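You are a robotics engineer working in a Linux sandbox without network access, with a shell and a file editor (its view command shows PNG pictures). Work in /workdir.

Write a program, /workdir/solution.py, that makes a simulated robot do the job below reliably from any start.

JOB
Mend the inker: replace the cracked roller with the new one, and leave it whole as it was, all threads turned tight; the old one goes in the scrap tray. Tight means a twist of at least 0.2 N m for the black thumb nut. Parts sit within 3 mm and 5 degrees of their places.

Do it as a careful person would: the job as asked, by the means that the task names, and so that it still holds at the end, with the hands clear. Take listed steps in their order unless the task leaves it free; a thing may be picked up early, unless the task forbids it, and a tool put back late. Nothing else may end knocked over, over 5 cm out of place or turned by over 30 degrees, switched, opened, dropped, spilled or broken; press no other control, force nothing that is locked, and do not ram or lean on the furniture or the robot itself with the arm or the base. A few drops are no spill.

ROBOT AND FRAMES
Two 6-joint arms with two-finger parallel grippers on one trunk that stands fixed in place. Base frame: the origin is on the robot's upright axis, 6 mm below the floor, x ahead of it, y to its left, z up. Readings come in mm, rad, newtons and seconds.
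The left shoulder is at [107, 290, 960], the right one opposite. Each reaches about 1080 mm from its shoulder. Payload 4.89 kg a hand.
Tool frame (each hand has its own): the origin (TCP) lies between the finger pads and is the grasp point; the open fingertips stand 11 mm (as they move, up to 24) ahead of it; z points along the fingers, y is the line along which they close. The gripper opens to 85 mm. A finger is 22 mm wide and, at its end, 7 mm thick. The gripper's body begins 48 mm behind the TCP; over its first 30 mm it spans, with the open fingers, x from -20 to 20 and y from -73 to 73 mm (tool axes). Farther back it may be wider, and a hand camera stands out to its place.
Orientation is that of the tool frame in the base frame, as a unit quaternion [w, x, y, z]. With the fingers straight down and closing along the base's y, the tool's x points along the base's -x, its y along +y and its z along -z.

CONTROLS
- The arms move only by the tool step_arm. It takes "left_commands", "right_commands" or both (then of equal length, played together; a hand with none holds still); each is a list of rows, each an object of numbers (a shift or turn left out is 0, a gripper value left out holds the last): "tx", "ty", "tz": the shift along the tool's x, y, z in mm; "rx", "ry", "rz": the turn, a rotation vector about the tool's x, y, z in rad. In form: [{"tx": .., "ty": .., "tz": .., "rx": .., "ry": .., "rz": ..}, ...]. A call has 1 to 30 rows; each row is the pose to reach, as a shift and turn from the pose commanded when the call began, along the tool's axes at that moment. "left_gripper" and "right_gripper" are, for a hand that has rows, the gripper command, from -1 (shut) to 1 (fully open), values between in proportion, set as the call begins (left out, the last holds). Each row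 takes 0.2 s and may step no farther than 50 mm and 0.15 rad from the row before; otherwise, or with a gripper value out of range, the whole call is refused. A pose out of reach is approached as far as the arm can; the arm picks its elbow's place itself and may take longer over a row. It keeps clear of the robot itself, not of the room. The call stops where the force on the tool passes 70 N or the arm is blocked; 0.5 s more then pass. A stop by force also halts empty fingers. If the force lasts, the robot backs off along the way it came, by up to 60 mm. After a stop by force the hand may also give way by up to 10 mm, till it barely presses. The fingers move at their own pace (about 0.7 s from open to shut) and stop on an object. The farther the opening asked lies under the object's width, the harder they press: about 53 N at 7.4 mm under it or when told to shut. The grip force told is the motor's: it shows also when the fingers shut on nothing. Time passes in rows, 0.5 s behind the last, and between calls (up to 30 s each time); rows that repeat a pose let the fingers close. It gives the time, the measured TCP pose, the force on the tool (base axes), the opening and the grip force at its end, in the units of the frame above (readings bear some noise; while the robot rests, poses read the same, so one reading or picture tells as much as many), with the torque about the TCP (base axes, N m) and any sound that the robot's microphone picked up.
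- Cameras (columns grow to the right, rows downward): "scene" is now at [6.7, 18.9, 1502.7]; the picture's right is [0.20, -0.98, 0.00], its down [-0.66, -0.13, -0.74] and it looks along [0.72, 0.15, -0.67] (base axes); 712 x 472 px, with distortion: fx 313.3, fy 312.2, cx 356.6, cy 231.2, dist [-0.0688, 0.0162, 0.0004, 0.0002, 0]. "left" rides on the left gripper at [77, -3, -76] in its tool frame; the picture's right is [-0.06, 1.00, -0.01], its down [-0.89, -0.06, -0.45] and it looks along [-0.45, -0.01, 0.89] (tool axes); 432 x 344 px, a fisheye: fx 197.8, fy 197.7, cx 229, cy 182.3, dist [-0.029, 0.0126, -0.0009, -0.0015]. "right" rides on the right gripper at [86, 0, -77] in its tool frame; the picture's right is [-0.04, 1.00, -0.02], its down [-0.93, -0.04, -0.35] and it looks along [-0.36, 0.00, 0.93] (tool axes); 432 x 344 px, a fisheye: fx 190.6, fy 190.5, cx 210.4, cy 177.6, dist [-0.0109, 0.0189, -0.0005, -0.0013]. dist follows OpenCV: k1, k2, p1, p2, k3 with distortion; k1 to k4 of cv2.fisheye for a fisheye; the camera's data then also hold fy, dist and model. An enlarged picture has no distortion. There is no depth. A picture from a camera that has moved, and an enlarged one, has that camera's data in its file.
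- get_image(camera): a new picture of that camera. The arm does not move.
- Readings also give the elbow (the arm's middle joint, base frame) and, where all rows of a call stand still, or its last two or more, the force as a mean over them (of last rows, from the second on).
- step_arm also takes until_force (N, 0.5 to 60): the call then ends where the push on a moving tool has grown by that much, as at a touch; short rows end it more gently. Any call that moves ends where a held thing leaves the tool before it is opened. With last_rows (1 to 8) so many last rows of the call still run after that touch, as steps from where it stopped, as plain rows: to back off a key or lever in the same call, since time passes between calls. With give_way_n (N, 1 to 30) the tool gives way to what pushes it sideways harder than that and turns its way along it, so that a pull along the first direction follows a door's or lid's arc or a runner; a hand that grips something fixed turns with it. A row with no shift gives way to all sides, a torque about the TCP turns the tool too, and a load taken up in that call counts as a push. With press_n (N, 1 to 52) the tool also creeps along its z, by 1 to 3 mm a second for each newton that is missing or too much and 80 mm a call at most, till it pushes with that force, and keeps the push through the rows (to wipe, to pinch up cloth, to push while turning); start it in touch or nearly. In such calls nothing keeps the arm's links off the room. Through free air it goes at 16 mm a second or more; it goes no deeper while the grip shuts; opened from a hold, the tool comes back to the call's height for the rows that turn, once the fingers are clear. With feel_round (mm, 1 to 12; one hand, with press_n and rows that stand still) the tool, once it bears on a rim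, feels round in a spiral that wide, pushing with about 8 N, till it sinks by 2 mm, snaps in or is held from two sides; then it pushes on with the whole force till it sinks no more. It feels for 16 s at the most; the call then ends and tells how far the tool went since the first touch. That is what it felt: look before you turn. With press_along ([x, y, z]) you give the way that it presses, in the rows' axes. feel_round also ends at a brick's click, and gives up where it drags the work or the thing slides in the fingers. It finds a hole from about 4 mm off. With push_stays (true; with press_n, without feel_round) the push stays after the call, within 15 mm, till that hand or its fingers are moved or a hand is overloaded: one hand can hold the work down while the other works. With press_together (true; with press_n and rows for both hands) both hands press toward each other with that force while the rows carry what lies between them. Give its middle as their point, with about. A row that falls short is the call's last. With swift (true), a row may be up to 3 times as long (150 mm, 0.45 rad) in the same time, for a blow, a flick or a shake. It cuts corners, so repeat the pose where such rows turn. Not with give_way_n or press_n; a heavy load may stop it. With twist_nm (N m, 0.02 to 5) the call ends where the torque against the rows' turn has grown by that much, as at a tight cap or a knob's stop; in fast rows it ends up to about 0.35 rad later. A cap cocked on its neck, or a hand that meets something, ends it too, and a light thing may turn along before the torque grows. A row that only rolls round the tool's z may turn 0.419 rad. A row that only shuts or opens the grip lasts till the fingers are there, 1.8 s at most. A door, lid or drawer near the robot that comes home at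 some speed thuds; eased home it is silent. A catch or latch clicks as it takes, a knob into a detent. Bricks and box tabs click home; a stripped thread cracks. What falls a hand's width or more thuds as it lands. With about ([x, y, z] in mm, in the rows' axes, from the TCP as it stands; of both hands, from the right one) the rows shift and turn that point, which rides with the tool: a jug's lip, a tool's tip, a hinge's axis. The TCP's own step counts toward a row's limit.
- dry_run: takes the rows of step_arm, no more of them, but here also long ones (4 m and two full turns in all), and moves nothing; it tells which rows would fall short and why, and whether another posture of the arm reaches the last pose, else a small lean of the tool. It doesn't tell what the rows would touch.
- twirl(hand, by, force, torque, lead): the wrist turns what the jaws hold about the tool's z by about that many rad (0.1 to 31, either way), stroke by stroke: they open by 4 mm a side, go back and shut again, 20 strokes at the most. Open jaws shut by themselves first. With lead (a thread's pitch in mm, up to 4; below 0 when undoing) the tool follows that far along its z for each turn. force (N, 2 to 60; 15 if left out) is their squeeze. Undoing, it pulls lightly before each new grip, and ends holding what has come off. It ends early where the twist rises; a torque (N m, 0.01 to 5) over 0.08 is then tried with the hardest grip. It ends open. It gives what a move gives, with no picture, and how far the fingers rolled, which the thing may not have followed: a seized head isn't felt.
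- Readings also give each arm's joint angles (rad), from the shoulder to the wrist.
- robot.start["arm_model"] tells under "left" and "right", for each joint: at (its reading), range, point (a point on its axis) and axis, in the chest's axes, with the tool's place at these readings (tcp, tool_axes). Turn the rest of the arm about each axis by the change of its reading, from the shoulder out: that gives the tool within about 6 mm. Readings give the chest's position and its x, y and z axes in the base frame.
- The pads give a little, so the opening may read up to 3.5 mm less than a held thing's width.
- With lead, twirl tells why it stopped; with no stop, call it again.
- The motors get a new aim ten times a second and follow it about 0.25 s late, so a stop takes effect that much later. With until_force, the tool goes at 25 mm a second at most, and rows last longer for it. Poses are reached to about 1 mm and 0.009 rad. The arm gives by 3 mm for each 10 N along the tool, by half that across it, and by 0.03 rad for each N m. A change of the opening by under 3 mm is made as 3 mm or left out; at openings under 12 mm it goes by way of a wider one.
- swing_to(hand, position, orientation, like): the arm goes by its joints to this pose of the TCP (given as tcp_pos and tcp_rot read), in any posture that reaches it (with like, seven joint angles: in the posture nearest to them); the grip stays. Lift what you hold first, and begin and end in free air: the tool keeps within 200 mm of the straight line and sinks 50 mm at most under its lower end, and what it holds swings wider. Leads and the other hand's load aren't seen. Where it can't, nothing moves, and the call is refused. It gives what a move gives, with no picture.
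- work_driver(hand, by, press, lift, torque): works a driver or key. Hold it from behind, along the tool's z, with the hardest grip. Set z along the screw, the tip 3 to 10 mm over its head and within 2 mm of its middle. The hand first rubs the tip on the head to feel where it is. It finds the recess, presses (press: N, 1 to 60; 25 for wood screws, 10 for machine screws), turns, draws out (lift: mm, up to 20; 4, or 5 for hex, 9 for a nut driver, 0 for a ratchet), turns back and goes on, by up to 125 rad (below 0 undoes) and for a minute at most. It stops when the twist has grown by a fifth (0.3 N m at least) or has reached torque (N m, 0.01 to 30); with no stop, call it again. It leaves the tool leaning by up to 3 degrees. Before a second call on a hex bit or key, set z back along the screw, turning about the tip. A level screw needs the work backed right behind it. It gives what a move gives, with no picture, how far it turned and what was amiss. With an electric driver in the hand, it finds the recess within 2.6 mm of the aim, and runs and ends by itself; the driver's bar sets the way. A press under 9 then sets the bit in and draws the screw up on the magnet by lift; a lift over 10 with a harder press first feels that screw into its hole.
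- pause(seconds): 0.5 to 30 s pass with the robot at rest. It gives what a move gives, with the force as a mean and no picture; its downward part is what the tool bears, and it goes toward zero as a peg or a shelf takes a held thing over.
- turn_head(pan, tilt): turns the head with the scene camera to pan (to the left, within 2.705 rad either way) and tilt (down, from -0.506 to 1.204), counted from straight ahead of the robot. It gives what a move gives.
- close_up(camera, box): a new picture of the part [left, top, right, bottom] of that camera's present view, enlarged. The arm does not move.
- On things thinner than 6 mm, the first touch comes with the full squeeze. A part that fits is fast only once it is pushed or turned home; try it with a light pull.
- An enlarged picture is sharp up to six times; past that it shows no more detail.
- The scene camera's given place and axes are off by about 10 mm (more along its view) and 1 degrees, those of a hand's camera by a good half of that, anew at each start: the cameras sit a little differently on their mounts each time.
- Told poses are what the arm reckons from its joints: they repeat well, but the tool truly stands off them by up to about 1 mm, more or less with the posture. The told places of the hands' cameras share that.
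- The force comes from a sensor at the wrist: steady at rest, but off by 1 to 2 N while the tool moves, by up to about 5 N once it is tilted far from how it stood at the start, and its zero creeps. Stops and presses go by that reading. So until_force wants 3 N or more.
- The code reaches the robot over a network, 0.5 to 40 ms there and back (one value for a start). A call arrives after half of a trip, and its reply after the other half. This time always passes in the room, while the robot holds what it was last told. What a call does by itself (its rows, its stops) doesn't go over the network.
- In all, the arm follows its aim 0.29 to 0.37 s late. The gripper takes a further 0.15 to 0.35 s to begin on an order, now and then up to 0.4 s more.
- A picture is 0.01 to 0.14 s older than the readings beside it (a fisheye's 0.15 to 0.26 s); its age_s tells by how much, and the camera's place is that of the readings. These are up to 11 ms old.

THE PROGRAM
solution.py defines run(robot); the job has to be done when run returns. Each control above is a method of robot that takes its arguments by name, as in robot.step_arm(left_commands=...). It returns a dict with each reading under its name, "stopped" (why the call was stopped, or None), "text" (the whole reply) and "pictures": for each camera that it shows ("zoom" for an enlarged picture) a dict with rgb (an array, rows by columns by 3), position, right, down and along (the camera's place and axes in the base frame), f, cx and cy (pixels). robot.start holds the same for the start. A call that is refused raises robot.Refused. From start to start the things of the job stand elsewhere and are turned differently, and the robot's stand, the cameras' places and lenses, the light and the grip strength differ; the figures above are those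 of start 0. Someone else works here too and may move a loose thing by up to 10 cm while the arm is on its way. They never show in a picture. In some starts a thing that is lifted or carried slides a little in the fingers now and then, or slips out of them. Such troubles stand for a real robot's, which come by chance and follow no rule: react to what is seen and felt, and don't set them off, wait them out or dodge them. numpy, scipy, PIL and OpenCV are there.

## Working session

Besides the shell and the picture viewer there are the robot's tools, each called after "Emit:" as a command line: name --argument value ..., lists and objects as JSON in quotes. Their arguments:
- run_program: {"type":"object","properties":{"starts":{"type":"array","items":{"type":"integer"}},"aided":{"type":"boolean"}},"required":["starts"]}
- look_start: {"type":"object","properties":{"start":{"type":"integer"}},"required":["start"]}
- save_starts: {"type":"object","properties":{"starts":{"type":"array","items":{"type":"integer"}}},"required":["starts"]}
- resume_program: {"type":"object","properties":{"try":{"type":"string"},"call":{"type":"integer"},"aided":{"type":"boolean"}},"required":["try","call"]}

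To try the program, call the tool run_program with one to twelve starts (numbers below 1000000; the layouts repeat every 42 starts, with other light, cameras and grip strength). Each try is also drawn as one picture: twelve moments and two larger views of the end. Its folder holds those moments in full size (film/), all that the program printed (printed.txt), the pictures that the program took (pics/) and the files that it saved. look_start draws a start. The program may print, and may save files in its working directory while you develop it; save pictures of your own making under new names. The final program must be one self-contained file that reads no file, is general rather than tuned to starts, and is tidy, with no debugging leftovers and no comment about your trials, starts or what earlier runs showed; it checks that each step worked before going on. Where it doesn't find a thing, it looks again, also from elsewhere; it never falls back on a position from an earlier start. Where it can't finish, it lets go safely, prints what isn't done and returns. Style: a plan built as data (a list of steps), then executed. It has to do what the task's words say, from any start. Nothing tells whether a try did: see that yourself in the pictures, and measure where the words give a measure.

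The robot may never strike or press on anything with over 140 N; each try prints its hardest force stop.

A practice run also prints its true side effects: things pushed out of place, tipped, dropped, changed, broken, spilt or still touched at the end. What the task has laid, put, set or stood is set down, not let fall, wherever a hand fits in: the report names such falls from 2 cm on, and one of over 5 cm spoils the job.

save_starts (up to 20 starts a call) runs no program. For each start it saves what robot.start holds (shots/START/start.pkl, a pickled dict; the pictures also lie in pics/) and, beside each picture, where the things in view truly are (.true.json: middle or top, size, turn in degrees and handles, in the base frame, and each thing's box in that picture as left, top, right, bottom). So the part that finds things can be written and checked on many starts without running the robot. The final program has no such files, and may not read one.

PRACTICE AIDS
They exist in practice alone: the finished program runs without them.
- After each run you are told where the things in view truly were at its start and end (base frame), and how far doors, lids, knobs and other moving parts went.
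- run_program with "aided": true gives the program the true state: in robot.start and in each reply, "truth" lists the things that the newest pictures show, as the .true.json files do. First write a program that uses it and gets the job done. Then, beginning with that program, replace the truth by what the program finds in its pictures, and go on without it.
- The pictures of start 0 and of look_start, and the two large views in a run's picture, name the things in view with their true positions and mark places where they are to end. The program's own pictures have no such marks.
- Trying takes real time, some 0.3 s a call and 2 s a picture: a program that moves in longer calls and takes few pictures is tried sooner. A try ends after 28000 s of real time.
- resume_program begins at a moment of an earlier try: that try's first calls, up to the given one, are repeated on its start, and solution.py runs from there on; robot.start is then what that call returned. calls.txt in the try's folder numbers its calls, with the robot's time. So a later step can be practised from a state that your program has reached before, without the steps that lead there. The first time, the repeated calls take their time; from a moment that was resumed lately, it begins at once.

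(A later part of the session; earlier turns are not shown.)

View /workdir/runs/034_start235/film.png

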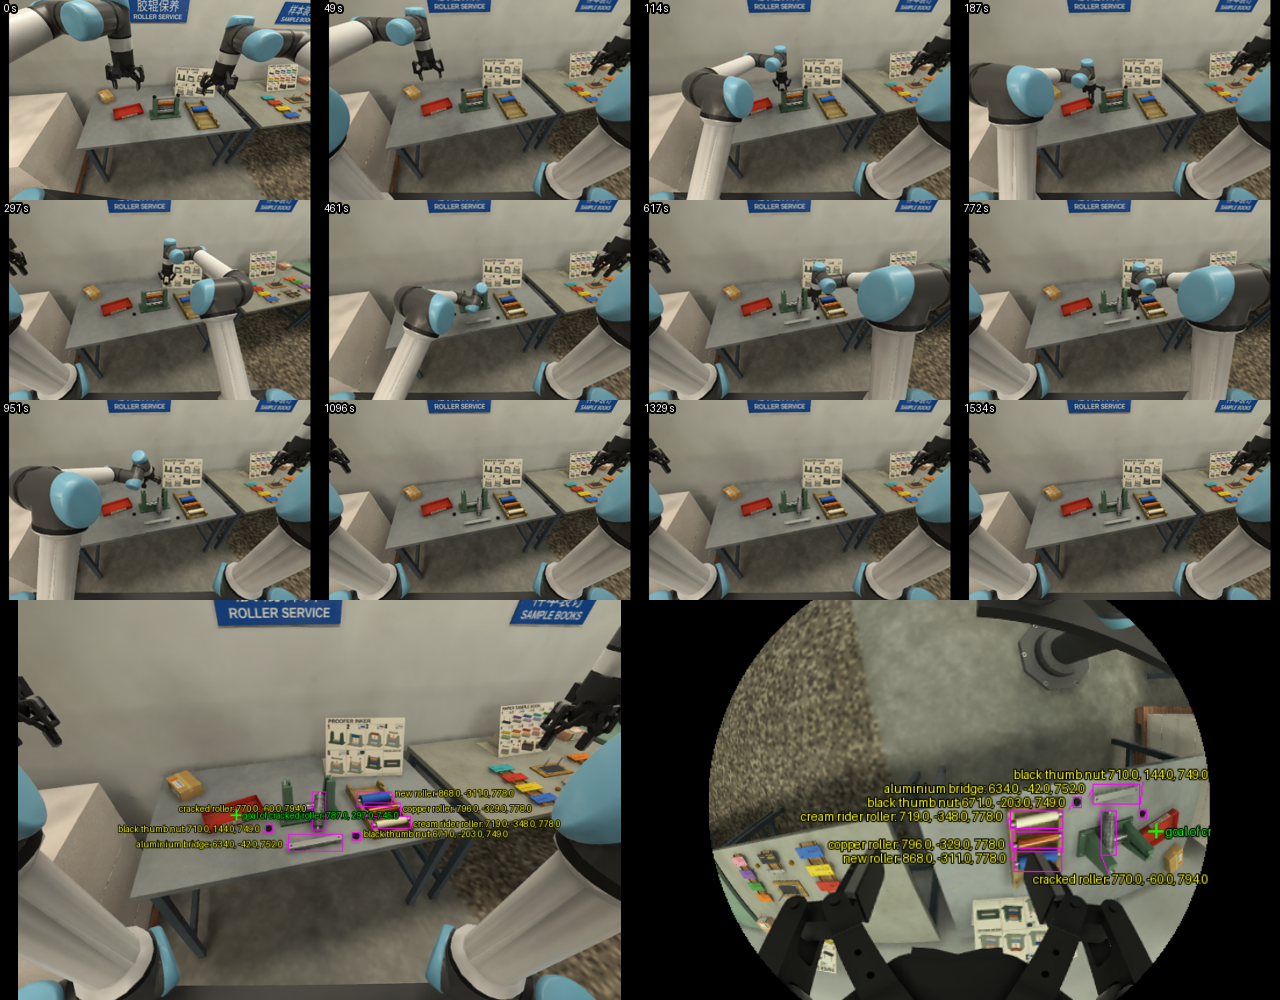

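View /workdir/runs/034_start210/film.png

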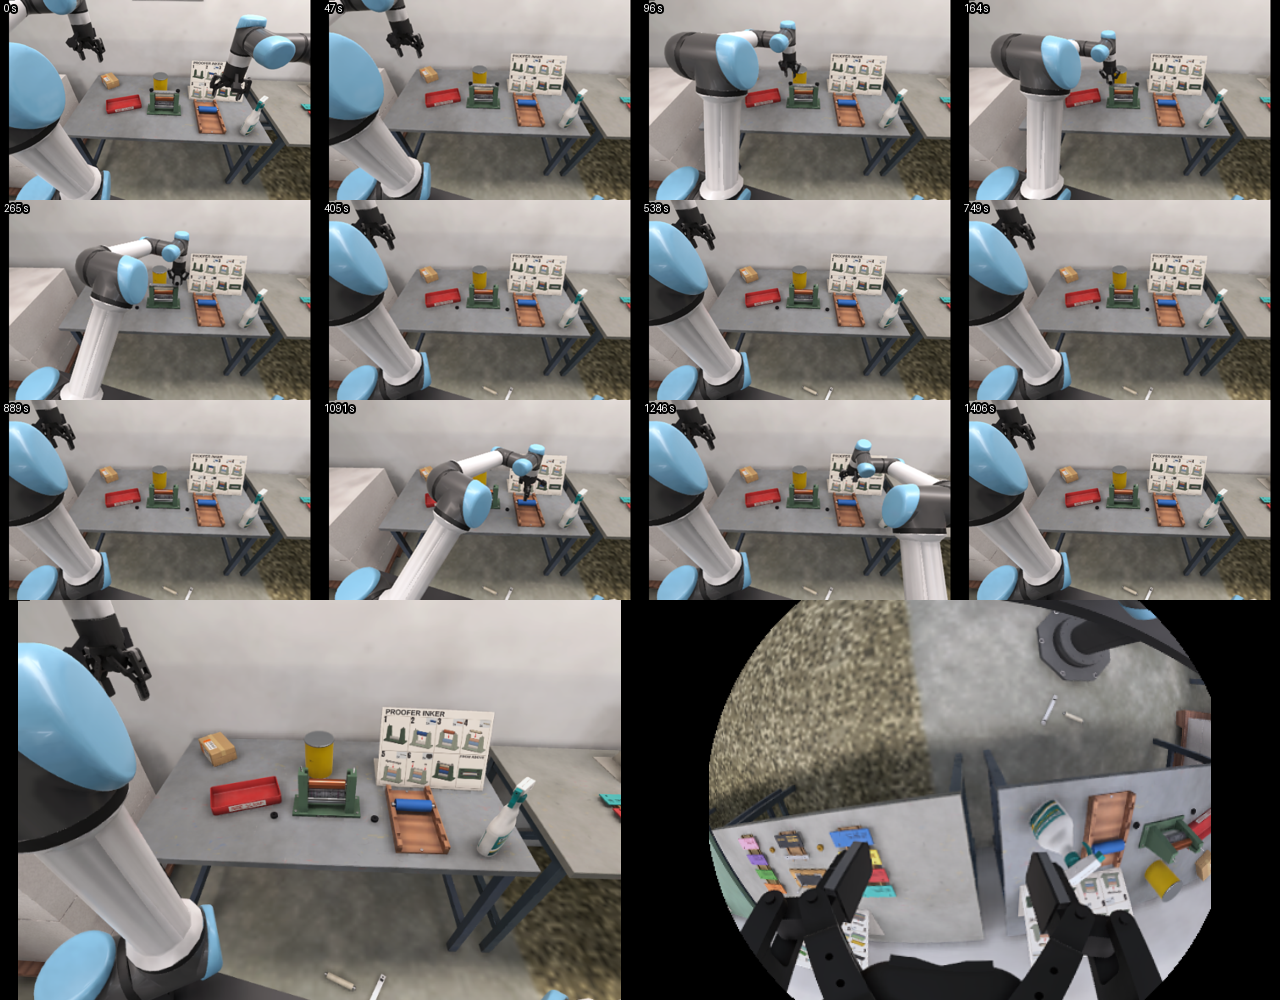

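```bash
cd /workdir && cat src/50_parts.py src/60_bench.py
```

```text
# ---------------------------------------------------------------- the loose parts

# A place for a part: its pose there, the thing that holds it, how far it has to rise to come free,
# and what speaks against that place.
Spot = namedtuple("Spot", "pose holder depth cost", defaults=[0.0])
LANE = -132.0  # where parts are carried along the inker's front


class Part(Placed):
    """A loose part.

    half is half its width in the fingers, foot how far it reaches below its origin, and lie how far
    it is overturned about its y. A stray part lies where no hand has put it; a cramped one can only be
    reached by a makeshift grasp, which will do to set it aside. Each kind of part also tells:
    spins: the turns that leave its shape alike;
    lies, yaws: the ways in which it can rest (degrees);
    leans, makeshifts: the hand's slants about the closing line (degrees), each with an offset from the middle;
    loose, gripped, astray: the spreads of a fit at rest, in the hand and anywhere else;
    sure: the certainty from which a fit leaves no doubt;
    exits: ways out of the inker, each a cost and its stops as shifts (x, y outward) from over the seat;
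    handy: where it is best set aside (x, y outward).
    """

    spins, sides = [np.eye(4)], both(np.pi / 2)
    lies, yaws = (0,), np.arange(-90, 90, 4)
    leans = [(0, 0), (-7, 0), (7, 0), (-14, 0), (14, 0), (-22, 0), (22, 0), (30, 0)]
    makeshifts = list(product((0, *both(15), *both(30), *both(45)), (0, *both(25), *both(45))))
    exits = [(0.0, (-110, 0)), (0.2, (LANE, 0)), *[(0.3, (-120, y)) for y in both(70)],
             *[(0.4, (LANE, 0), (LANE, y)) for y in (*both(220), *both(300))], *[(1.0, (-60, y)) for y in both(190)]]
    handy = (-110, 0)

    def __init__(self, name, body, half, foot, pose, scale):
        super().__init__(body, pose, scale)
        self.name, self.half, self.foot = name, half * scale, foot * scale
        self.spot, self.lie = Spot(pose, None, 0.0), 0.0
        self.tight = self.stray = self.cramped = False

    @property
    def gape(self):
        return 2 * self.half + (9 if self.cramped else 16)

    def adjust(self, change):
        self.pose = self.pose @ turn(y=-self.lie) @ nudge(change) @ turn(y=self.lie)

    def settle(self, pose):
        """Take note that the part rests at this pose."""
        self.pose = pose

    def grasp(self, side, lean, off, depth):
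        """The tool's pose in the part's frame, with the fingertips this far below the part's origin."""
        ahead = (depth - 11 * abs(np.sin(lean))) / np.cos(lean)
        return turn(z=side) @ DOWN @ shift(x=off) @ turn(y=lean) @ shift(z=ahead - fingertip(2 * self.half))

    def grasps(self, leans=None, depths=None):
        """Pairs of what speaks against a grasp and that grasp."""
        leans = leans or (self.makeshifts if self.cramped else self.leans)
        depths = depths or (self.depths if self.cramped else self.depths[:-1])
        return [(8 * np.radians(lean) ** 2 + abs(off) / 40 + 0.08 * (depths[0] - depth),
                 turn(y=-self.lie) @ self.grasp(side, np.radians(lean), off, depth))
                for side in self.sides for lean, off in leans for depth in depths]

    def approach(self, tool):
        """The tool's poses on its way to this grasp: over the part, right before it and round it."""
        near = tool @ shift(*20 * unit(tool[2, :3] * [1, 0, 1]))
        return raised(near, 18 + self.half), near, tool

    def fills(self, arm):
        """Whether the fingers are shut on something as wide as this part."""
        return arm.squeeze > 5 and -4 < arm.opening - 2 * self.half < 2.5

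    def extent(self, pose, margin=0.0):
        """The corners of a box round the part at this pose."""
        corners = self.scale * self.body.corners
        return apply(pose, block(*zip(corners.min(axis=0) - margin, corners.max(axis=0) + margin)))

    def rests(self, ground, lie, yaws):
        """The part's poses when it rests that way on the origin of ground."""
        lie = turn(y=np.radians(lie))
        lie = raised(lie, -self.scale * apply(lie, self.body.corners)[:, 2].min())
        return [ground @ turn(z=np.radians(yaw)) @ lie for yaw in yaws]

    def set_downs(self, ground):
        """The poses in which a hand may leave the part there."""
        return self.rests(ground, 0, [0])

    def hull_points(self):
        """Points along the edges of a box round each of the part's solids."""
        boxes = [self.scale * np.c_[solid.min(axis=0), solid.max(axis=0)] for solid in self.body.solids]
        return np.vstack([block(xs, np.linspace(*ys, 2 + int(np.ptp(ys) / 20)), zs) for xs, ys, zs in boxes])


class Roller(Part):
    spins = [turn(y=a) for a in np.radians(np.arange(-48, 49, 4))]
    leans = Part.leans + [(15, 20), (20, 28), (25, 36)]
    depths, free_at = (15, 11, 5), FRAME_TOP + BEARING
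    loose = (3, 3, 1.5, 0.01, 0, 0.03, 0)
    gripped = (0.5, 3, 3, 0.05, 0, 0.005, 0)
    astray = (6, 6, 6, 0.1, 0, 0.1, 0)

    def __init__(self, name, radius, pose, scale):
        super().__init__(name, roller_body(radius), radius, radius, pose, scale)
        self.scrap = name == "cracked roller"
        self.sure = 0.45 if self.scrap else 0.6  # worn grey rubber shows faint edges


class Bridge(Part):
    """An overturned bridge is righted by passing it from hand to hand, each taking it off its middle."""

    lies = (0, 64, -64, 90, -90, 180)
    handy = (-175, 0)  # there it also stops a dropped roller
    depths, free_at, sure = (10, 6, 1), STUD_TOP + BRIDGE_HALF, 0.68
    loose = (3, 3, 1, 0.005, 0.01, 0.03, 0)
    gripped = (0.5, 3, 3, 0.05, 0.01, 0.005, 0)
    astray = (6, 6, 6, 0.1, 0.1, 0.1, 0)

    def __init__(self, name, pose, scale):
        super().__init__(name, bridge_body(), BRIDGE_WIDTH / 2, BRIDGE_FOOT, pose, scale)

    def settle(self, pose):
        quarters = round(np.arctan2(-pose[2, 0], pose[2, 2]) / (np.pi / 2))
        self.pose, self.lie = pose, quarters * np.pi / 2
        self.half = self.scale * (BRIDGE_HALF if quarters % 2 else BRIDGE_WIDTH / 2)

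    def grasps(self, leans=None, depths=None):
        if not self.lie:
            return super().grasps(leans, depths)
        slants, depth = ((0, 15, -15), 8) if abs(self.lie) < 2 else ((30, -30), self.scale * BRIDGE_HALF - 1.3)
        return super().grasps(list(product(slants, both(28))), (depth, depth - 1.5))


class Nut(Part):
    """An overturned nut is righted by a quarter turn at a time, in a slanting hand."""

    spins = [turn(z=a) for a in np.radians(np.arange(-180, 180, 10))]
    lies, yaws = (0, 37, 90, 180), np.arange(-180, 180, 20)
    sides, leans = (0.0,), [(0, 0), (-8, 0), (-14, 0)]
    makeshifts = [(lean, lean / 7 + off) for lean in (0, *both(12), *both(22), *both(32), *both(45), -58)
                  for off in (0, *both(5))]
    exits, handy = [(0.0, (0, 60)), (0.0, (0, 95)), (0.2, (0, 120)), (0.7, (-30, 60)), (1.5, (-110, 0))], (-60, 170)
    free_at = STUD_TOP + NUT_HALF
    loose = (3, 3, 0.7, 0, 0, 0.1, 0)
    gripped = (3, 0.5, 2, 0.01, 0.04, 0, 0)
    astray = (5, 5, 5, 0.1, 0.1, 0.1, 0)

    def __init__(self, name, pose, scale):
        super().__init__(name, nut_body(), 13.6, NUT_HALF, pose, scale)
        self.depths = (self.foot - 2.5, 1.0)
        self.thread = 0.0  # the angle for which it is known to run on its stud

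    def settle(self, pose):
        x, y, z = pose[2, :3]
        self.lie = 0.0 if z > 0.94 else np.arccos(max(z, -1.0))
        self.spins, self.sides = (Nut.spins, Nut.sides) if abs(z) > 0.94 else (Part.spins, (0.0, np.pi))
        self.pose = pose if abs(z) > 0.94 else pose @ turn(z=np.arctan2(-y, -x))

    @property
    def sure(self):
        return 0.46 if self.lie else 0.55  # black on black, the hub shows faint edges

    @property
    def next_lie(self):
        return self.lie if self.cramped else np.pi / 2 if self.lie > 1.8 else 0.0

    def approach(self, tool):
        near = tool @ shift(z=-20)
        return raised(near, 18 + self.half), near, tool

    def grasps(self, leans=None, depths=None):
        if self.cramped or not self.lie:
            return super().grasps(leans, depths)
        ends = self.rests(np.eye(4), np.degrees(self.lie), [0])[0], self.set_downs(np.eye(4))[0]
        tips, grasps = hand_points(2 * self.half)[0], []
        for slant, side, off in product((0, *both(0.17)), (0, np.pi), (0, *both(4), *both(8))):
            grasp = shift(z=2.4) @ turn(y=slant - (self.lie + self.next_lie) / 2) @ turn(z=side) @ DOWN @ shift(x=off)
            ahead = min((apply(end @ grasp, tips)[:, 2].min() - 1.7) / -(end @ grasp)[2, 2] for end in ends)
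            cover = ahead + fingertip(2 * self.half)
            if cover > 0.5:
                grasps.append((abs(off) / 8 + abs(8 - cover) / 4, grasp @ shift(z=ahead)))
        return grasps

    def set_downs(self, ground):
        if self.lie:
            return self.rests(raised(ground, 2), np.degrees(self.next_lie), range(90, 271, 45))
        return super().set_downs(ground)


# ---------------------------------------------------------------- what is known of the bench

WORK_HEIGHT = 740.0  # only where the first search begins; the cameras measure the table
LOW = 150.0  # below this height over the table, a hand may meet a small thing that the cameras missed
LEVELS = np.array([0, 75, 95, 120, 150, 180, 215, 235, 255, 275, 300, 340, 380])  # heights for crossing the table
HAND_MOUNT = (5, 5, 5, 0.008, 0.008, 0.008, 0)
HEAD_MOUNT = (10, 10, 15, 0.02, 0.02, 0.02, 0)


class Bench:
    """The robot, its cameras and where everything stands."""

    def __init__(self, robot):
        self.robot = robot
        self.arms = {name: Arm(robot, name, self.note_bump) for name in HANDS}
        self.mounts = {name: Placed(None, np.eye(4)) for name in (*HANDS, "scene")}
        self.first = {name: View(robot.start["pictures"][name], mount) for name, mount in self.mounts.items()}
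        self.wide = {name: View(robot.start["pictures"][name], mount) for name, mount in self.mounts.items()}
        self.lenses = {name: inverse(arm.pose) @ self.wide[name].told for name, arm in self.arms.items()}
        self.frame = self.hood = self.stud_caps = self.rack = self.tray = self.table = None
        self.parts, self.seats = {}, {}
        self.lookouts, self.first_places, self.blocked = [], [], []

    # Pictures

    def look(self, camera, points=None):
        """A camera's whole picture, or an enlarged one of these points."""
        wide = self.wide[camera]
        if camera in HANDS:
            self.arms[camera].rest()
            wide.told = self.arms[camera].pose @ self.lenses[camera]
        if points is None:
            view = View(self.robot.get_image(camera=camera)["pictures"][camera], wide.mount)
            wide.told = view.told
        else:
            pixels = wide.project(points)
            low = pixels.min(axis=0).clip(0, wide.size - 40)
            high = pixels.max(axis=0).clip(low + 40, wide.size)
            reply = self.robot.close_up(camera=camera, box=[int(v) for v in (*low, *high)])
            view = View(reply["pictures"]["zoom"], wide.mount)
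        debug_look(self, camera, view)  #DBG
        return view

    def fingers(self, arm):
        return [Placed(pads_body(arm.opening), arm.pose), Placed(knuckles_body(arm.opening), arm.pose)]

    def parts_but(self, part):
        return [other for name, other in self.parts.items() if not part or name != part.name]

    def things(self, without=None):
        """All things of the job but this part."""
        return [thing for thing in (self.frame, self.rack, self.tray) if thing] + self.parts_but(without)

    def home(self, arm):
        return shift(520, 600 * arm.side, 1230) @ DOWN

    def face(self, pan):
        self.robot.turn_head(pan=float(pan), tilt=0.75)
        self.robot.pause(seconds=0.5)
        return self.look("scene")

    # The first survey

    def survey(self):
        """Take stock of the bench. What is not found is looked for again, with the head and the hands swung aside."""
        for swing in (0.0, 0.25, -0.25):
            try:
                self.take_stock(swing)
                return
            except Trouble as trouble:
                print(f"Mishap: {trouble}.")
                self.rack = self.tray = self.table = None
        raise Trouble("the things of the job are not to be found")

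    def take_stock(self, swing):
        """Find the inker, the rack, the tray and the other things, and calibrate the cameras on the way."""
        for mount in self.mounts.values():
            mount.pose = np.eye(4)
        for arm in self.arms.values():
            arm.travel(self.home(arm), opening=85)
        inker, overview, closer = self.find_inker(swing)
        views, sights = [self.first[name] for name in HANDS], []
        self.lookouts = [("scene", None, overview)]
        for name, arm in self.arms.items():
            views.append(self.look(name))
            sights += self.calibrate(arm)
            self.measure(arm, inker, sights, swing)
            self.look_round(arm, inker)
        self.register(closer, inker)
        self.furnish(inker)
        rack_view = self.find_rack((closer, [inker], []))
        self.first_places = [Placed(part.body, part.pose, part.scale) for part in self.parts.values()]
        self.table = Table(self.frame.pose)
        self.find_tray([view for _, _, view in self.front_lookouts()])
        self.table.carve([view for _, _, view in self.lookouts] + views, self.things(), self.rack, self.tray)
        self.check_rack(rack_view)
        debug_survey(self, overview)  #DBG

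    def find_inker(self, swing):
        """The inker as the head sees it, with the pictures that show it."""
        likeness, pose = spot_inker(self.face(swing), WORK_HEIGHT)
        overview = self.face(np.arctan2(pose[1, 3], pose[0, 3]) + swing / 2)
        inker = Placed(self.whole_inker(), pose)
        closer = self.look("scene", apply(pose, block(both(70), both(190), (-20, 220))))
        results = []
        for scale in (0.91, 0.97, 1.03, 1.09):
            inker.scale = scale
            poses = search(closer, inker, [pose @ turn(z=a) for a in (-0.06, 0, 0.06)], grid((40, 24, 0), 4), 4, keep=1)
            score = best_fit(closer, inker, poses, (10, 10, 0, 0.01, 0.01, 0.05, 0.03), widths=(8, 4, 2, 1.5))
            results.append((score, levelled(inker.pose), inker.scale))
        score, inker.pose, inker.scale = max(results, key=lambda r: r[0])
        debug("spot", likeness, [r[0] for r in results], inker.pose[:3, 3], inker.scale)  #DBG
        if min(likeness, score) < 0.45:
            raise Trouble("the inker is not to be seen")
        return inker, overview, closer

    @staticmethod
    def assembly(frame):
        """The parts where they sit in the whole inker."""
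        scale, foot, parts = frame.scale, STACK_FOOT, []
        for name, radius in (("cracked roller", 22.0), ("copper roller", 17.85), ("cream roller", 14.1)):
            parts.append(Roller(name, radius, frame.at(z=foot + radius), scale))
< truncated lines 311-599 >
...     if score < 0.5 * part.sure:
            return score, part.pose
        options.sort(key=lambda option: option[0] + (option[1] is not arm) + 25 * max(option[3] @ line, 0.75))
        return self.weigh(part, [first, self.look_from(options, part, part.extent(part.pose, 25))[0]], ground)

    def look_from(self, viewpoints, part, points):
        """A sight of the part from the first viewpoint that a hand gets to, with that hand and the line of sight."""
        for _, arm, tool, line in viewpoints[:20]:
            with suppress(Trouble):
                self.go(arm, tool, 85, limit=20)
                return (self.look(arm.name, points), [part], self.fingers(arm) + self.things(part)), arm, line
        raise Trouble("no camera gets there")

    def weigh(self, part, sights, ground):
        """The certainty and the pose that suits both sights best, and neither floats nor sinks into anything."""
        def judged(pose, resting):
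            part.settle(pose)
            spreads = (*part.loose[:2], 3, *part.loose[3:]) if resting else part.astray
            fit(sights, {part: spreads}, (6, 3, 1.5) if resting else (16, 10, 6, 3, 1.5))
            score = np.mean([certainty(view, part, others) for view, _, others in sights])
            proof = max(sum(np.sum(evidence(view, part, others)[2] - 0.2) for view, _, others in sights), 0.0)
            misfit = max(self.overlap(part), resting * abs((part.pose - pose)[2, 3]))
            debug("   weigh", round(part.lie, 2), round(score, 2), round(proof), round(misfit, 1), part.pose[:3, 3], part.pose[:3, 2])  #DBG
            merit = proof * np.exp(-(misfit / 5) ** 2) * (1.0 if resting else 0.8)
            return merit, score * np.exp(-(misfit / 6) ** 4), part.pose

        results = [judged(part.pose, False)]
        below = np.linspace(part.pose[:3, 3], at_height(part.pose, self.frame.pose[2, 3])[:3, 3], 400)
        solid = np.min([thing.distance(below) for thing in self.things(part)], axis=0) < 0
        ground = placed(ground, below[solid.argmax() if solid.any() else -1])
        poses = [seat.pose for seat in self.seats_for(part) if gap(seat.pose, part.pose)[0] < 15]
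        for (view, _, others), lie in product(sights, part.lies):
            poses += search(view, part, part.rests(ground, lie, part.yaws), grid((12, 12, 0), 1.5), 2.0, others, keep=1)
        _, score, part.pose = max(results + [judged(pose, True) for pose in poses], key=lambda r: r[0])
        debug_view(view, [part], others, f"second {score:.2f}")  #DBG
        return score, part.pose

    def overlap(self, part):
        """How deep the part, at its pose, would reach into the table or into other things."""
        points = apply(part.matrix, np.vstack([part.body.corners, *[solid.mean(axis=0) for solid in part.body.solids]]))
        depths = [-thing.distance(points).min() for thing in (self.frame, self.rack)]
        depths += [-other.distance(part.pose[None, :3, 3])[0] for other in self.parts_but(part)]
        return max(*depths, self.frame.pose[2, 3] - points[:, 2].min())

    # Places for the parts

    def spots(self, part, place):
        """Where the part can go in this place, the best first."""
        if place == "inker":
            seat = self.seats[part.name]
            return [Spot(self.frame.pose @ seat, self.frame, part.scale * part.free_at - seat[2, 3])]
        if place == "tray":
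            return [Spot(self.tray.at(z=TRAY_FLOOR + part.foot), self.tray, TRAY_RIM - TRAY_FLOOR)]
        if isinstance(part, Bridge):
            return [part.spot] if part.lie else self.free_spots(part)
        if isinstance(part, Nut):
            return [spot._replace(cost=spot.cost + self.hardship(part, spot.pose)) for spot in self.free_spots(part)]
        in_rack = [] if part.scrap else self.rack_spots(part)
        return in_rack + [spot._replace(cost=spot.cost + 3) for spot in self.free_spots(part)]

    def hardship(self, nut, pose):
        """What speaks against turning the nut on from this pose, if it is still overturned there."""
        nut, things = copy(nut), self.things(nut)
        nut.settle(pose)
        nut.cramped = False
        grasps = sorted(nut.grasps(), key=lambda pair: pair[0])[:2] if nut.lie else []
        costs = [self.crowding(arm, nut.pose @ spin @ grasp, nut.gape, things)
                 for arm, spin, (_, grasp) in product(self.arms.values(), nut.spins[::9], grasps)]
        return min(min(costs, default=0.0), 20.0)

    def seats_for(self, part):
        return self.spots(part, "inker") + (self.rack_spots(part) if isinstance(part, Roller) else [])

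    def lies_in(self, part, place):
        """Whether the part, as last seen, is where it has to end in this place."""
        if place == "tray":
            return self.tray.is_under(part.pose) and (part.pose - self.tray.pose)[2, 3] < TRAY_FLOOR + part.foot + 8
        if place == "aside":
            return part.spot.holder is self.rack and close(part.pose, part.spot.pose, 9, 0.12)
        distance, angle = gap(part.pose, self.frame.pose @ self.seats[part.name])
        return distance < 3 and (part.tight if isinstance(part, Nut) else angle < 0.06)

    def rack_spots(self, part):
        seats = [self.rack.at(x, 0, RACK_SEAT_Z) for x in RACK_SEATS]
        depth = part.scale * (RACK_TOP + BEARING - RACK_SEAT_Z)
        return [Spot(seat, self.rack, depth, 0.1 * rank) for rank, seat in enumerate(seats)
                if all(other.distance(seat[None, :3, 3]) > 25 for other in self.parts_but(part))]

    def footprint(self, part):
        """Offsets to the part's outline when it lies level and square to the inker."""
        return part.hull_points()[::2] * [1, 1, 0] @ self.frame.pose[:3, :3].T

    def room(self, part, points):
        """How far these points are from the table's edge and from anything but this part."""
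        return np.min([self.table.room(points), *[thing.distance(points) for thing in self.things(part)]], axis=0)

    def free_spots(self, part):
        """Bare places on the table, near the inker's front and apart from the edge and from other things."""
        offsets = grid((220, 480, 0), 15)
        middles = apply(self.frame.pose, offsets)
        points = (middles[:, None] + self.footprint(part) + 8 * UP).reshape(-1, 3)
        room = self.room(part, points).reshape(len(middles), -1).min(axis=1)
        handy = (part.handy[0], np.copysign(part.handy[1], self.seats[part.name][1, 3]), 0)
        x, y, _ = offsets.T
        traffic = (abs(x - LANE) < 45) * np.where(self.rack.distance(middles) < 300, 1.3, 0.5)
        costs = np.linalg.norm(offsets - handy, axis=1) / 200 + x.clip(0) / 100 + (36 - room).clip(0) / 16 + traffic
        if isinstance(part, Nut):  # it leaves the inker's front to the bridge, and it may roll
            costs += (abs(y) < 130) + (self.table.front + 120 - x).clip(0) / 45
        spots = []
        for _ in range(14):
            best = np.argmin(np.where(room > 15, costs, IMPOSSIBLE))
            if room[best] > 15:
                spots += [Spot(pose, None, 0.0, costs[best])
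                          for pose in part.set_downs(placed(self.frame.pose, middles[best]))]
            room[np.linalg.norm(offsets - offsets[best], axis=1) < 70] = 0
        # Where the fingers reach below the part, they come to rest before it does.
        return spots + [Spot(raised(spot.pose, 6), None, 0.0, spot.cost + 8) for spot in spots]

    # Room to move

    def crowding(self, arm, tool, opening, things, load=None, roll_limit=ROLL_LIMIT):
        """What speaks against this tool pose: about 1 for each limit that is just kept."""
        spare, roll, links = arm.posture(tool)
        if spare < 3 or abs(roll) > roll_limit:
            return IMPOSSIBLE
        tips, rest = hand_points(opening)
        points = apply(tool, np.vstack([tips, rest] if load is None else [tips, rest, tips, load]))
        near = [thing.barrier(tool).distance(points) for thing in things if np.hypot(*(thing.pose - tool)[:2, 3]) < 300]
        room = np.min([points[:, 2] - self.frame.pose[2, 3], *near], axis=0)
        bones = np.linspace(links[:, :3], links[:, 3:6], 8).reshape(-1, 3)
        girth = np.tile(links[:, 6], 8)
        arm_room = (np.minimum(self.frame.distance(bones), bones[:, 2] - self.frame.pose[2, 3]) - girth).min()
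        shortfalls = [(12 - spare) / 8, (1.0 - room[:len(tips)].min()) / 0.5,
                      (4 - room[len(tips):].min()) / 2, (20 - arm_room) / 6]
        clear = np.array([self.table.distance(points).min(axis=1), (self.table.distance(bones) - girth).min(axis=1)])
        hindrance = 4 * np.logaddexp(0, (8 - clear) / 6) + 0.3 * np.logaddexp(0, (50 - clear) / 20)
        failures = sum(close(tool, *place) for place in self.blocked)
        return float(np.exp(np.minimum(shortfalls, 8)).sum() + np.sum(hindrance * [0.7, 0.3]) + 3 * failures)

    def go(self, arm, goal, opening=None, part=None, hold=None, limit=500):
        """Take the hand, with what it holds, to a pose in free air. The fingers open wider only there."""
        narrower = opening if opening is not None and opening < arm.opening + 4 else None
        cost, stops = self.route(arm, goal, arm.opening if narrower is None else narrower, part, hold)
        if cost > limit:
            self.blocked.append((goal, 25, 0.3))
            raise Trouble(f"the {arm.name} hand finds no way")
        self.park(*[other for other in self.arms.values() if other is not arm])
        pace = 14 if part else 40  # a part that slips out runs on at the hand's speed
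        last_leg = arm.way([arm.aim, *stops][-2], goal, 10)
        gentle = [pose[2, 3] < self.frame.pose[2, 3] + LOW and gap(pose, goal)[0] < LOW for pose in last_leg]
        if sum(gentle) > 2:
            swift = stops[:-1] + last_leg[:gentle.index(True)][-1:]
            if swift:
                arm.travel(*swift, opening=narrower, pace=pace)
            arm.travel(goal, opening=narrower, until_force=8)
        else:
            arm.travel(*stops, opening=narrower, pace=pace)
        if opening and narrower is None:
            arm.grip(opening)

    def note_bump(self, arm):
        """Keep later moves off what this arm has met: a thing under the hand, or one that is taller than it seemed."""
        point = arm.pose[:3, 3]
        self.blocked.append((arm.pose, 40, 0.15))
        if self.table and "blocked" in arm.stopped:
            self.table.mark(point, 350, 300 * (self.table.heights[0] > 100))
        elif self.table and self.hood.distance(point[None])[0] > 60:
            self.table.mark(point, 25, min(point[2] - self.frame.pose[2, 3] - 15, LOW))

    def park(self, *arms):
        for arm in arms:
            if gap(arm.pose, self.home(arm))[0] > 20:
                arm.travel(*self.route(arm, self.home(arm), arm.opening)[1])

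    def route(self, arm, goal, opening, part=None, hold=None):
        """The best way to a pose: how crowded it is once the hand has risen, and its stops."""
        if close(arm.aim, goal, 25, 0.3):
            return 0.0, [goal]
        load, things, legs = apply(hold, part.hull_points()) if part else np.zeros((0, 3)), self.things(part), {}

        def crowding(start, end, upright=False):
            key = start.tobytes(), end.tobytes(), upright
            if key not in legs:
                cover, sag = ([], 0) if upright else ([self.stud_caps], 10) if part else ([self.hood], 6)
                legs[key] = max(self.crowding(arm, raised(pose, -sag), opening, things + cover, load, ROLL_LIMIT + 0.1)
                                for pose in arm.way(start, end, 20))
            return legs[key]

        best = np.inf, None, None
        for cost, stops in sorted(self.ways(arm, goal, part), key=lambda way: way[0]):
            across = 0.0
            for leg in zip(stops, stops[1:]):
                if cost + across < best[0]:
                    across = max(across, crowding(*leg))
            if cost + across < best[0]:
                rising, sinking = crowding(arm.aim, stops[0], True), crowding(goal, stops[-1], True)
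                best = min(best, (cost + across + max(rising, sinking), max(across, sinking), stops),
                           key=lambda way: way[0])
        stops = [arm.aim, *best[2], goal]
        debug("  route", round(best[0], 1), round(best[1], 1), [(inverse(self.frame.pose) @ p)[:3, 3].round().astype(int).tolist() for p in stops])  #DBG
        return best[1], [stop for last, stop in zip(stops, stops[1:]) if stop is not last]

    def ways(self, arm, goal, part):
        """Ways up, across and down, each with a cost for its height and for what lies below.

        A part that falls from high up can bounce off the table, most of all off the inker's sloping cheeks.
        So it is carried low, and changes its height next to the inker, at the first stop of an exit.
        """
        ground = self.frame.pose[2, 3]

        def column(pose):
            return [arm.within_reach(at_height(pose, level)) if pose[2, 3] < level else pose
                    for level in (arm.aim[2, 3], goal[2, 3], *ground + LEVELS)]

        cost = 2.0 + self.exposure(part, [arm.aim, goal])
        ways = [(cost, stops) for stops in zip(column(arm.aim), column(goal))]
        leaves, enters = self.hood.distance([at_height(pose, ground + 70)[:3, 3] for pose in (arm.aim, goal)]) < 0
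        if part and leaves != enters:
            order = 1 if leaves else -1
            inner, outer = (arm.aim, goal)[::order]
            axes = self.frame.pose[:3, :2] * [1, np.copysign(1, (inverse(self.frame.pose) @ inner)[1, 3])]
            for cost, *shifts in part.exits:
                vias = [at_height(shift(*axes @ xy) @ inner, ground + 70) for xy in shifts]
                cost += self.exposure(part, [vias[0], *vias, outer])
                for high, low in product(zip(column(inner), column(vias[0])), zip(*map(column, [*vias, outer]))):
                    ways.append((cost, (*high, *low)[::order]))
        for cost, stops in ways:
            points = np.array([stop[:3, 3] for stop in (arm.aim, *stops, goal)])
            lengths, heights = np.linalg.norm(np.diff(points[:, :2], axis=0), axis=1), points[:, 2] - ground
            risk = lengths @ np.maximum(heights[:-1], heights[1:]) ** 2 / 3e6 if part else 0.0
            yield cost + risk + np.abs(np.diff(heights)).sum() / 400, stops

    def exposure(self, part, stops):
        """What speaks against carrying the part by these stops: the loose parts over which it would hang."""
        loose = [other for other in self.parts_but(part) if not other.spot.holder]
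        if not part or not loose:
            return 0.0
        points = [at_height(stop, self.frame.pose[2, 3] + 12)[:3, 3] for stop in stops]
        shadows = np.linspace(points[:-1], points[1:], 8).reshape(-1, 1, 3) + self.footprint(part)
        return min(0.25 * sum(any(other.distance(shadow).min() < 12 for other in loose) for shadow in shadows), 2.5)
```

```bash
cd /workdir && sed -n 120,420p src/60_bench.py
```

```text
    def assembly(frame):
        """The parts where they sit in the whole inker."""
        scale, foot, parts = frame.scale, STACK_FOOT, []
        for name, radius in (("cracked roller", 22.0), ("copper roller", 17.85), ("cream roller", 14.1)):
            parts.append(Roller(name, radius, frame.at(z=foot + radius), scale))
            foot += 2 * radius
        parts.append(Bridge("bridge", frame.at(z=FRAME_TOP + BRIDGE_HALF), scale))
        return parts + [Nut(f"{side} nut", frame.at(y=SIDE[side] * STUD_Y, z=BRIDGE_TOP + NUT_HALF), scale)
                        for side in HANDS]

    def whole_inker(self):
        frame = Placed(frame_body(), np.eye(4))
        return Body(*frame.body.solids, *[apply(part.pose, part.body.solids[0]) for part in self.assembly(frame)])

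    def calibrate(self, arm):
        """Find where the hand's camera really sits, by the fingers that it sees."""
        mount, sights = self.mounts[arm.name], []
        for opening in (30, 85):
            arm.grip(opening)
            view = self.look(arm.name, apply(arm.pose, block(both(22), both(opening / 2 + 20), (-30, 35))))
            pads, knuckles = self.fingers(arm)
            sights.append((view, [pads], [knuckles]))
        results = []
        for pose in search(view, pads, [pads.pose], grid((18, 18, 18), 1.5), 1.5, [knuckles], keep=3):
            mount.pose = shift(*view.told[:3, :3].T @ (pads.pose - pose)[:3, 3])
            fit(sights, {mount: HAND_MOUNT})
            results.append((sum(support(v, things[0], others) for v, things, others in sights), mount.pose))
        mount.pose = max(results, key=lambda r: r[0])[1]
        debug("fingers", arm.name, [r[0] for r in results], motion(mount.pose) * [1, 1, 1, 57, 57, 57])  #DBG
        return sights

    def measure(self, arm, inker, sights, swing):
        """Fit the inker and the hand's camera to views from two sides."""
        for number, bearing in enumerate((0.15 + swing, 0.9 + swing)):
            facing = inker.at(z=100) @ turn(z=-arm.side * bearing) @ turn(y=-0.62) @ DOWN
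            arm.travel(arm.within_reach(facing @ shift(-80, 0, -250)))
            view = self.look(arm.name, apply(inker.matrix, block(both(65), both(135), (0, 200))))
            if number == 0:
                across = grid((70, 50, 0), 4) @ arm.pose[:3, :3].T
                along = [shift(*d * arm.pose[:3, 2]) @ inker.pose for d in range(-40, 41, 16)]
                poses = search(view, inker, along, across, 4, keep=3)
                best_fit(view, inker, poses, (10, 10, 10, 0, 0, 0.03, 0), self.fingers(arm), (8, 4, 2))
            sights.append((view, [inker], self.fingers(arm)))
        fit(sights, {inker: (10, 10, 10, 0, 0, 0.03, 0.03), **{self.mounts[name]: HAND_MOUNT for name in HANDS}},
            (8, 5, 3, 2, 1.2))
        scores = [support(view, inker, others) for view, _, others in sights[-2:]]
        debug("measure", arm.name, scores, inker.pose[:3, 3], np.degrees(heading(inker.pose)), inker.scale, motion(self.mounts[arm.name].pose) * [1, 1, 1, 57, 57, 57])  #DBG
        if min(scores) < 0.4:
            raise Trouble("the hand's camera does not confirm the inker")

    def look_round(self, arm, inker):
        """Take pictures of the table before and behind the inker, to compare later ones with."""
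        before = arm.within_reach(inker.pose @ shift(-150, 230 * arm.side, 400) @ DOWN)
        above = inker.pose @ shift(15, 40 * arm.side, 275)
        turned = [arm.within_reach(above @ turn(z=a) @ DOWN) for a in np.arange(-3, 3.1, 0.2)]
        possible = [tool for tool in turned if abs(arm.posture(tool)[1]) < ROLL_LIMIT - 0.1]
        behind = max(possible, key=lambda tool: tool[0, 0])
        for tool in (before, behind):
            arm.travel(tool)
            self.lookouts.append((arm.name, tool, self.look(arm.name)))
        arm.travel(before, self.home(arm))

    def register(self, view, inker):
        """Correct the head's camera so that it sees the inker where the hands do."""
        seen = search(view, inker, [inker.pose], grid((90, 60, 0), 3), 3, keep=1)[0]
        view.mount.pose = view.mount.pose @ shift(*view.pose[:3, :3].T @ (inker.pose - seen)[:3, 3])
        fit([(view, [inker], [])], {view.mount: (20, 20, 30, 0.02, 0.02, 0.02, 0)}, (10, 6, 3, 1.5))

    def furnish(self, inker):
        """Take note of the inker's frame and parts. Empty hands pass outside its hood, parts outside its stud caps."""
        self.frame = Placed(frame_body(), inker.pose, inker.scale)
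        self.hood = Placed(Body(block(both(35), both(112), (0, 200))), inker.pose, inker.scale)
        caps = [block(both(25), (end * (STUD_Y - 3), end * 112), (0, STUD_TOP)) for end in (1, -1)]
        self.stud_caps = Placed(Body(*caps), inker.pose, inker.scale)
        self.parts = {part.name: part for part in self.assembly(self.frame)}
        self.seats = {name: inverse(self.frame.pose) @ part.pose for name, part in self.parts.items()}
        self.seats["new roller"] = self.seats["cracked roller"]
        for part in self.parts.values():
            part.spot, = self.spots(part, "inker")

    def front_lookouts(self):
        """The head's lookout, and those of the hands that lie before the inker."""
        return [self.lookouts[0], *self.lookouts[-2::-2]]

    def find_rack(self, inker_sight):
        """Look for the rack from one place after the other; gives a close view of it."""
        for camera, tool, overview in self.front_lookouts():
            arm = self.arms.get(camera)
            if arm:
                arm.travel(tool)
            view = self.match_rack(camera, overview, inker_sight)
            if arm:
                arm.travel(self.home(arm))
            if self.rack:
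                return view
        raise Trouble("the rack with the new roller is not to be seen")

    def match_rack(self, camera, overview, inker_sight):
        """Take a close view of the bluest bar in the overview, and take note if it shows the new roller in its rack."""
        scale = self.frame.scale
        red, green, blue = np.moveaxis(overview.tone, 2, 0)
        blueness = blue - 0.7 * red - 0.3 * green
        spots = apply(self.frame.at(z=RACK_SEAT_Z), grid((250, 600, 0), 6))

        def mean_at(points):
            pixels = overview.project(spots[:, None] + scale * points @ self.frame.pose[:3, :3].T)
            return sample(blueness, pixels).mean(axis=1)

        along = np.linspace(-55, 55, 9)
        beside = np.maximum(*[mean_at(block((x,), along, (0,))) for x in both(50)])
        contrast = mean_at(block((-14, 0, 14), along, (0,))) - beside
        roller = Roller("new roller", 22.0, placed(self.frame.pose, spots[contrast.argmax()]), scale)
        view = self.look(camera, apply(roller.pose, block((-250, 170), both(170), (-35, 10))))
        rack = Placed(rack_body(), at_height(roller.pose, self.frame.pose[2, 3]), scale)
        turned = [rack.pose @ turn(z=a) for a in np.arange(-0.2, 0.21, 0.04)]
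        poses = search(view, rack, turned, grid((160, 120, 0), 4), 4)
        score = best_fit(view, rack, poses, (5, 5, 0, 0, 0, 0.03, 0), [roller])
        fit([inker_sight, (view, [rack], [roller])],
            {self.mounts["scene"]: HEAD_MOUNT, rack: (5, 5, 0, 0, 0, 0.02, 0)}, (3, 1.5))
        poses = search(view, roller, [placed(rack.pose, roller.pose[:3, 3])], grid((20, 20, 0), 2), 2, [rack], keep=2)
        found = best_fit(view, roller, poses, roller.loose, [rack])
        debug("rack", contrast.max(), score, found, rack.pose[:3, 3], np.degrees(heading(rack.pose)), roller.pose[:3, 3], motion(view.mount.pose) * [1, 1, 1, 57, 57, 57])  #DBG
        if min(score, found) > 0.45:
            self.rack, self.parts[roller.name] = rack, roller
            roller.spot = min(self.rack_spots(roller), key=lambda spot: gap(spot.pose, roller.pose))
        return view

    def check_rack(self, view):
        """The grain of the rack's floor runs across it; edges that don't belong to a thing that stands there."""
        rack = self.rack
        floor = block(np.arange(-150, 151), np.arange(-60, 61), (8,)).reshape(301, 121, 3)
        pixels = view.project(apply(rack.matrix, floor))
        bolts = [post(10, (8, 14)) + [x, 0, 0] for x in both(146)]
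        walls = Placed(Body(*rack.body.solids[1:], *bolts), rack.pose, rack.scale)
        hidden = sample(covered(view, [walls, *self.parts.values()], 6).astype(np.float32), pixels) > 0
        slope = cv2.Sobel(cv2.GaussianBlur(sample(view.tone, pixels), (0, 0), 1.5), -1, 1, 0, scale=1 / 8)
        edges = floor[(np.abs(slope).max(axis=2) > 0.04) & ~ndimage.binary_dilation(hidden, iterations=3)]
        debug("rack edges", len(edges))  #DBG
        if len(edges) > 80:
            foot = edges[edges[:, 0] < edges[:, 0].min() + 50].mean(axis=0)
            self.table.mark(apply(rack.matrix, foot.clip(max=RACK_SEATS[-1])), 28, 115)

    def find_tray(self, views):
        pose, width, length = red_rectangle(self.table, views, [self.frame, self.rack, *self.parts.values()])
        if pose is None:
            raise Trouble("the scrap tray is not to be seen")
        self.tray = Tray(pose, width, length)

    # Looking at the parts

    def nearby(self, part):
        return [thing for thing in self.things(part) if thing.distance(part.extent(part.pose)).min() < 120]

    def confirm(self, arm, part):
        """Look at a part that lies before the hand and correct its pose; tells whether it is there."""
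        view = self.look(arm.name, part.extent(part.pose, 16))
        others, believed = self.fingers(arm) + self.nearby(part), part.pose
        poses = [believed, *search(view, part, [believed], grid((12, 12, 0), 1), 1, others, keep=2)]
        score = best_fit(view, part, poses, part.loose, others, judge=certainty)
        debug("  confirm", part.name, round(score, 2), motion(inverse(believed) @ part.pose) * [1, 1, 1, 57, 57, 57], part.pose[:3, 3], debug_truth(part.name, part.pose[:3, 3]))  #DBG
        debug_view(view, [part], others, f"{part.name} {score:.2f}")  #DBG
        there = score > 0.7 * part.sure
        if not there:
            part.pose = believed
        return there

    def confirm_tray(self, arm, needed):
        """Whether the hand's camera sees red on this share of the place where the tray is taken to be."""
        view = self.look(arm.name)
        floor = Placed(Body(self.tray.body.solids[0]), self.tray.pose)
        shown = covered(view, [floor]) & ~covered(view, [*self.fingers(arm), *self.parts.values()], 4)
        share = np.sum(red_pixels(view, 0.16)[shown]) / max(shown.sum(), 1)
        debug("  tray red", round(share, 2), shown.sum(), self.tray.pose[:3, 3], debug_truth("tray"))  #DBG
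        debug_view(view, [self.tray], self.fingers(arm), f"tray {share:.2f}")  #DBG
        return share > needed

    def sight(self, arm, part, hold, spot):
        """How the part lies in the hand, and where the same picture shows its spot."""
        goal = spot.pose
        for reach, tilt, step in ((14, 0.3, 1), (44, 0.9, 2)):
            part.pose = arm.pose @ hold
            corners = [part.extent(pose, reach) for pose in (part.pose, raised(goal, spot.depth))]
            view = self.look(arm.name, np.vstack(corners))
            if not part.fills(arm):
                raise Trouble(f"the {part.name} left the hand")
            fingers = self.fingers(arm)
            tilts = [arm.pose @ placed(turn(y=a) @ hold, hold[:3, 3]) for a in np.arange(-tilt, tilt + 0.01, 0.05)]
            offsets = grid((reach, 0, 10 * step), step) @ arm.pose[:3, :3].T
            poses = [arm.pose @ hold, *search(view, part, tilts, offsets, step, fingers, keep=2 * step)]
            score = best_fit(view, part, poses, part.gripped, fingers, judge=certainty)
            debug("  in hand", part.name, round(score, 2), motion(inverse(arm.pose @ hold) @ part.pose) * [1, 1, 1, 57, 57, 57], part.pose[:3, 3], debug_truth(part.name, part.pose[:3, 3]))  #DBG
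            debug_view(view, [part], fingers, f"held {score:.2f}")  #DBG
            if score > part.sure - 0.05:
                break
        if score < 0.3:
            raise Trouble(f"the {part.name} is not to be seen in the hand")
        if spot.holder in (self.frame, self.rack):
            holder = Placed(spot.holder.body, spot.holder.pose, spot.holder.scale)
            fit([(view, [holder], [*fingers, *self.parts.values()])], {holder: (1.5, 1.5, 0.5, 0, 0, 0.004, 0)})
            goal = holder.pose @ inverse(spot.holder.pose) @ goal
            debug("  holder", round(support(view, holder, [*fingers, *self.parts.values()]), 2), motion(inverse(spot.holder.pose) @ holder.pose) * [1, 1, 1, 57, 57, 57])  #DBG
            debug_view(view, [part, holder], [*fingers, *self.parts.values()], f"held {score:.2f}")  #DBG
        return inverse(arm.pose) @ part.pose, goal

    # Finding a part that was moved or dropped

    def find(self, part):
        """Follow one lead after the other, till a hand's camera is sure of the part."""
        last, results = levelled(part.pose), []
        for point in self.leads(part):
            if all(np.linalg.norm(point - tried) > 30 for _, _, tried in results):
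                results.append((0.0, last, point))
                with suppress(Trouble):
                    results[-1] = (*self.examine(copy(part), placed(last, point)), point)
                if results[-1][0] > part.sure:
                    break
        score, pose, _ = max(results, key=lambda r: r[0])
        if score < 0.7 * part.sure:
            raise Trouble(f"the {part.name} is not to be found")
        part.settle(pose)
        part.spot, part.stray = Spot(part.pose, None, 0.0), True
        for seat in self.seats_for(part):
            x, y, z = (pose - seat.pose)[:3, 3]
            if np.hypot(x, y) < 5 and -5 < z < seat.depth and not part.lie:
                part.spot = seat._replace(depth=seat.depth - z)
        debug("  found", part.name, round(score, 2), pose[:3, 3], np.degrees(rotvec(pose)), part.lie, part.spot.depth, debug_truth(part.name, pose[:3, 3]))  #DBG

    def leads(self, part):
        """Points on which the part may rest: its seats, and what has changed since the first survey."""
        last, table = part.pose[:3, 3], self.frame.pose[2, 3]
        top = self.frame.at(z=BRIDGE_TOP if isinstance(part, Nut) else FRAME_TOP)[2, 3]
        seats = [at_height(seat.pose, top if seat.holder is self.frame else table + 20)[:3, 3]
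                 for seat in self.seats_for(part)]
        seats.sort(key=lambda seat: np.hypot(*(seat - last)[:2]))
        yield from (seat for seat in seats if np.hypot(*(seat - last)[:2]) < 20)
        size = 2 * np.prod(np.ptp(part.hull_points(), axis=0)[:2])
        excused = self.first_places + self.parts_but(part)
        for camera, tool, before in self.lookouts:
            patches = self.table.changes(before, self.revisit(camera, tool), excused)
            patches.sort(key=lambda patch: abs(np.log(patch[1] / size)) + np.hypot(*(patch[0] - last)[:2]) / 150)
            debug("  patches", camera, [(p[:2].round(), a) for p, a in patches[:6]], debug_truth(part.name, last))  #DBG
            yield from (middle + 4 * UP for middle, area in patches[:3] if area > 0.04 * size)
        loose = [other.pose[:3, 3] for other in self.parts_but(part) if not other.spot.holder]
        yield from [np.r_[point[:2], table + 4] for point in (last, *loose)] + seats

    def revisit(self, camera, tool):
        """A new picture from one of the first survey's lookouts."""
        if camera in HANDS:
            self.go(self.arms[camera], tool, 85, limit=np.inf)
        else:
            self.park(*self.arms.values())
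        return self.look(camera)

    def find_neighbours(self, part):
        """Find again the loose things that a stray part may have pushed."""
        points = apply(part.pose, part.hull_points())
        if self.tray.filled.distance(points).min() < 100 and not isinstance(part, Nut):
            with suppress(Trouble):
                self.find_tray([self.revisit(camera, tool) for camera, tool, _ in self.front_lookouts()])
        for other in self.parts_but(part):
            if not other.spot.holder and other.distance(points).min() < 20:
                with suppress(Trouble):
                    self.find(other)

    def viewpoints(self, part, point):
        """Ways to look at this point, the best first: the cost, the hand, its pose and the line of sight."""
        options, things = [], self.things(part) + [Placed(self.hood.body, self.hood.pose, 1.08 * self.hood.scale)]
        bearings, leans, distances = (0, -0.7, 0.7, -1.4, 1.4), (0, 0.3, 0.6), (130, 200, 280)
        for arm, bearing, lean, distance in product(self.arms.values(), bearings, leans, distances):
            tool = placed(self.frame.pose, point) @ turn(z=bearing) @ turn(y=-lean) @ DOWN @ shift(-50, 0, -distance)
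            line = (tool @ self.lenses[arm.name])[:3, 3] - point
            ray = point + np.linspace(0.2, 0.9, 15)[:, None] * line
            hidden = np.minimum(self.frame.distance(ray), self.table.distance(ray)[0]).min() < 8
            options.append((self.crowding(arm, tool, 85, things) + distance / 100 + lean + 4 * hidden,
                            arm, tool, unit(line)))
        return sorted((option for option in options if option[0] < 12), key=lambda option: option[0])

    def examine(self, part, ground):
        """Look for the part round the origin of ground, from two sides; gives the best pose with its certainty."""
        guesses = [(part.rests(ground, lie, part.yaws), grid((60, 60, 0), 3)) for lie in part.lies]
        for seat in self.seats_for(part):
            if np.hypot(*(seat.pose - ground)[:2, 3]) < 45:
                heights = block((0,), (0,), np.arange(0, seat.depth + 5, 2))
                guesses.append(([seat.pose @ turn(x=a) for a in np.arange(-0.3, 0.31, 0.05)], heights))
        middles = np.array([guesses[i][0][0][:3, 3] for i in (0, -1)])
        options, span = self.viewpoints(part, middles.mean(axis=0)), 45 + 0.8 * part.hull_points().max()
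        corners = [middle + block(both(span), both(span), both(20)) for middle in middles]
        first, arm, line = self.look_from(options, part, np.vstack(corners))
        view, _, others = first
        poses = [pose for poses, offsets in guesses for pose in search(view, part, poses, offsets, 3, others, keep=3)]
        score = best_fit(view, part, poses, part.astray, others, (8, 4, 2, 1.2), certainty)
        debug("  examine", ground[:3, 3], round(score, 2), part.pose[:3, 3], np.degrees(rotvec(part.pose)))  #DBG
        debug_view(view, [part], others, f"examine {score:.2f}")  #DBG
        if score < 0.5 * part.sure:
            return score, part.pose
        options.sort(key=lambda option: option[0] + (option[1] is not arm) + 25 * max(option[3] @ line, 0.75))
        return self.weigh(part, [first, self.look_from(options, part, part.extent(part.pose, 25))[0]], ground)

    def look_from(self, viewpoints, part, points):
        """A sight of the part from the first viewpoint that a hand gets to, with that hand and the line of sight."""
        for _, arm, tool, line in viewpoints[:20]:
```

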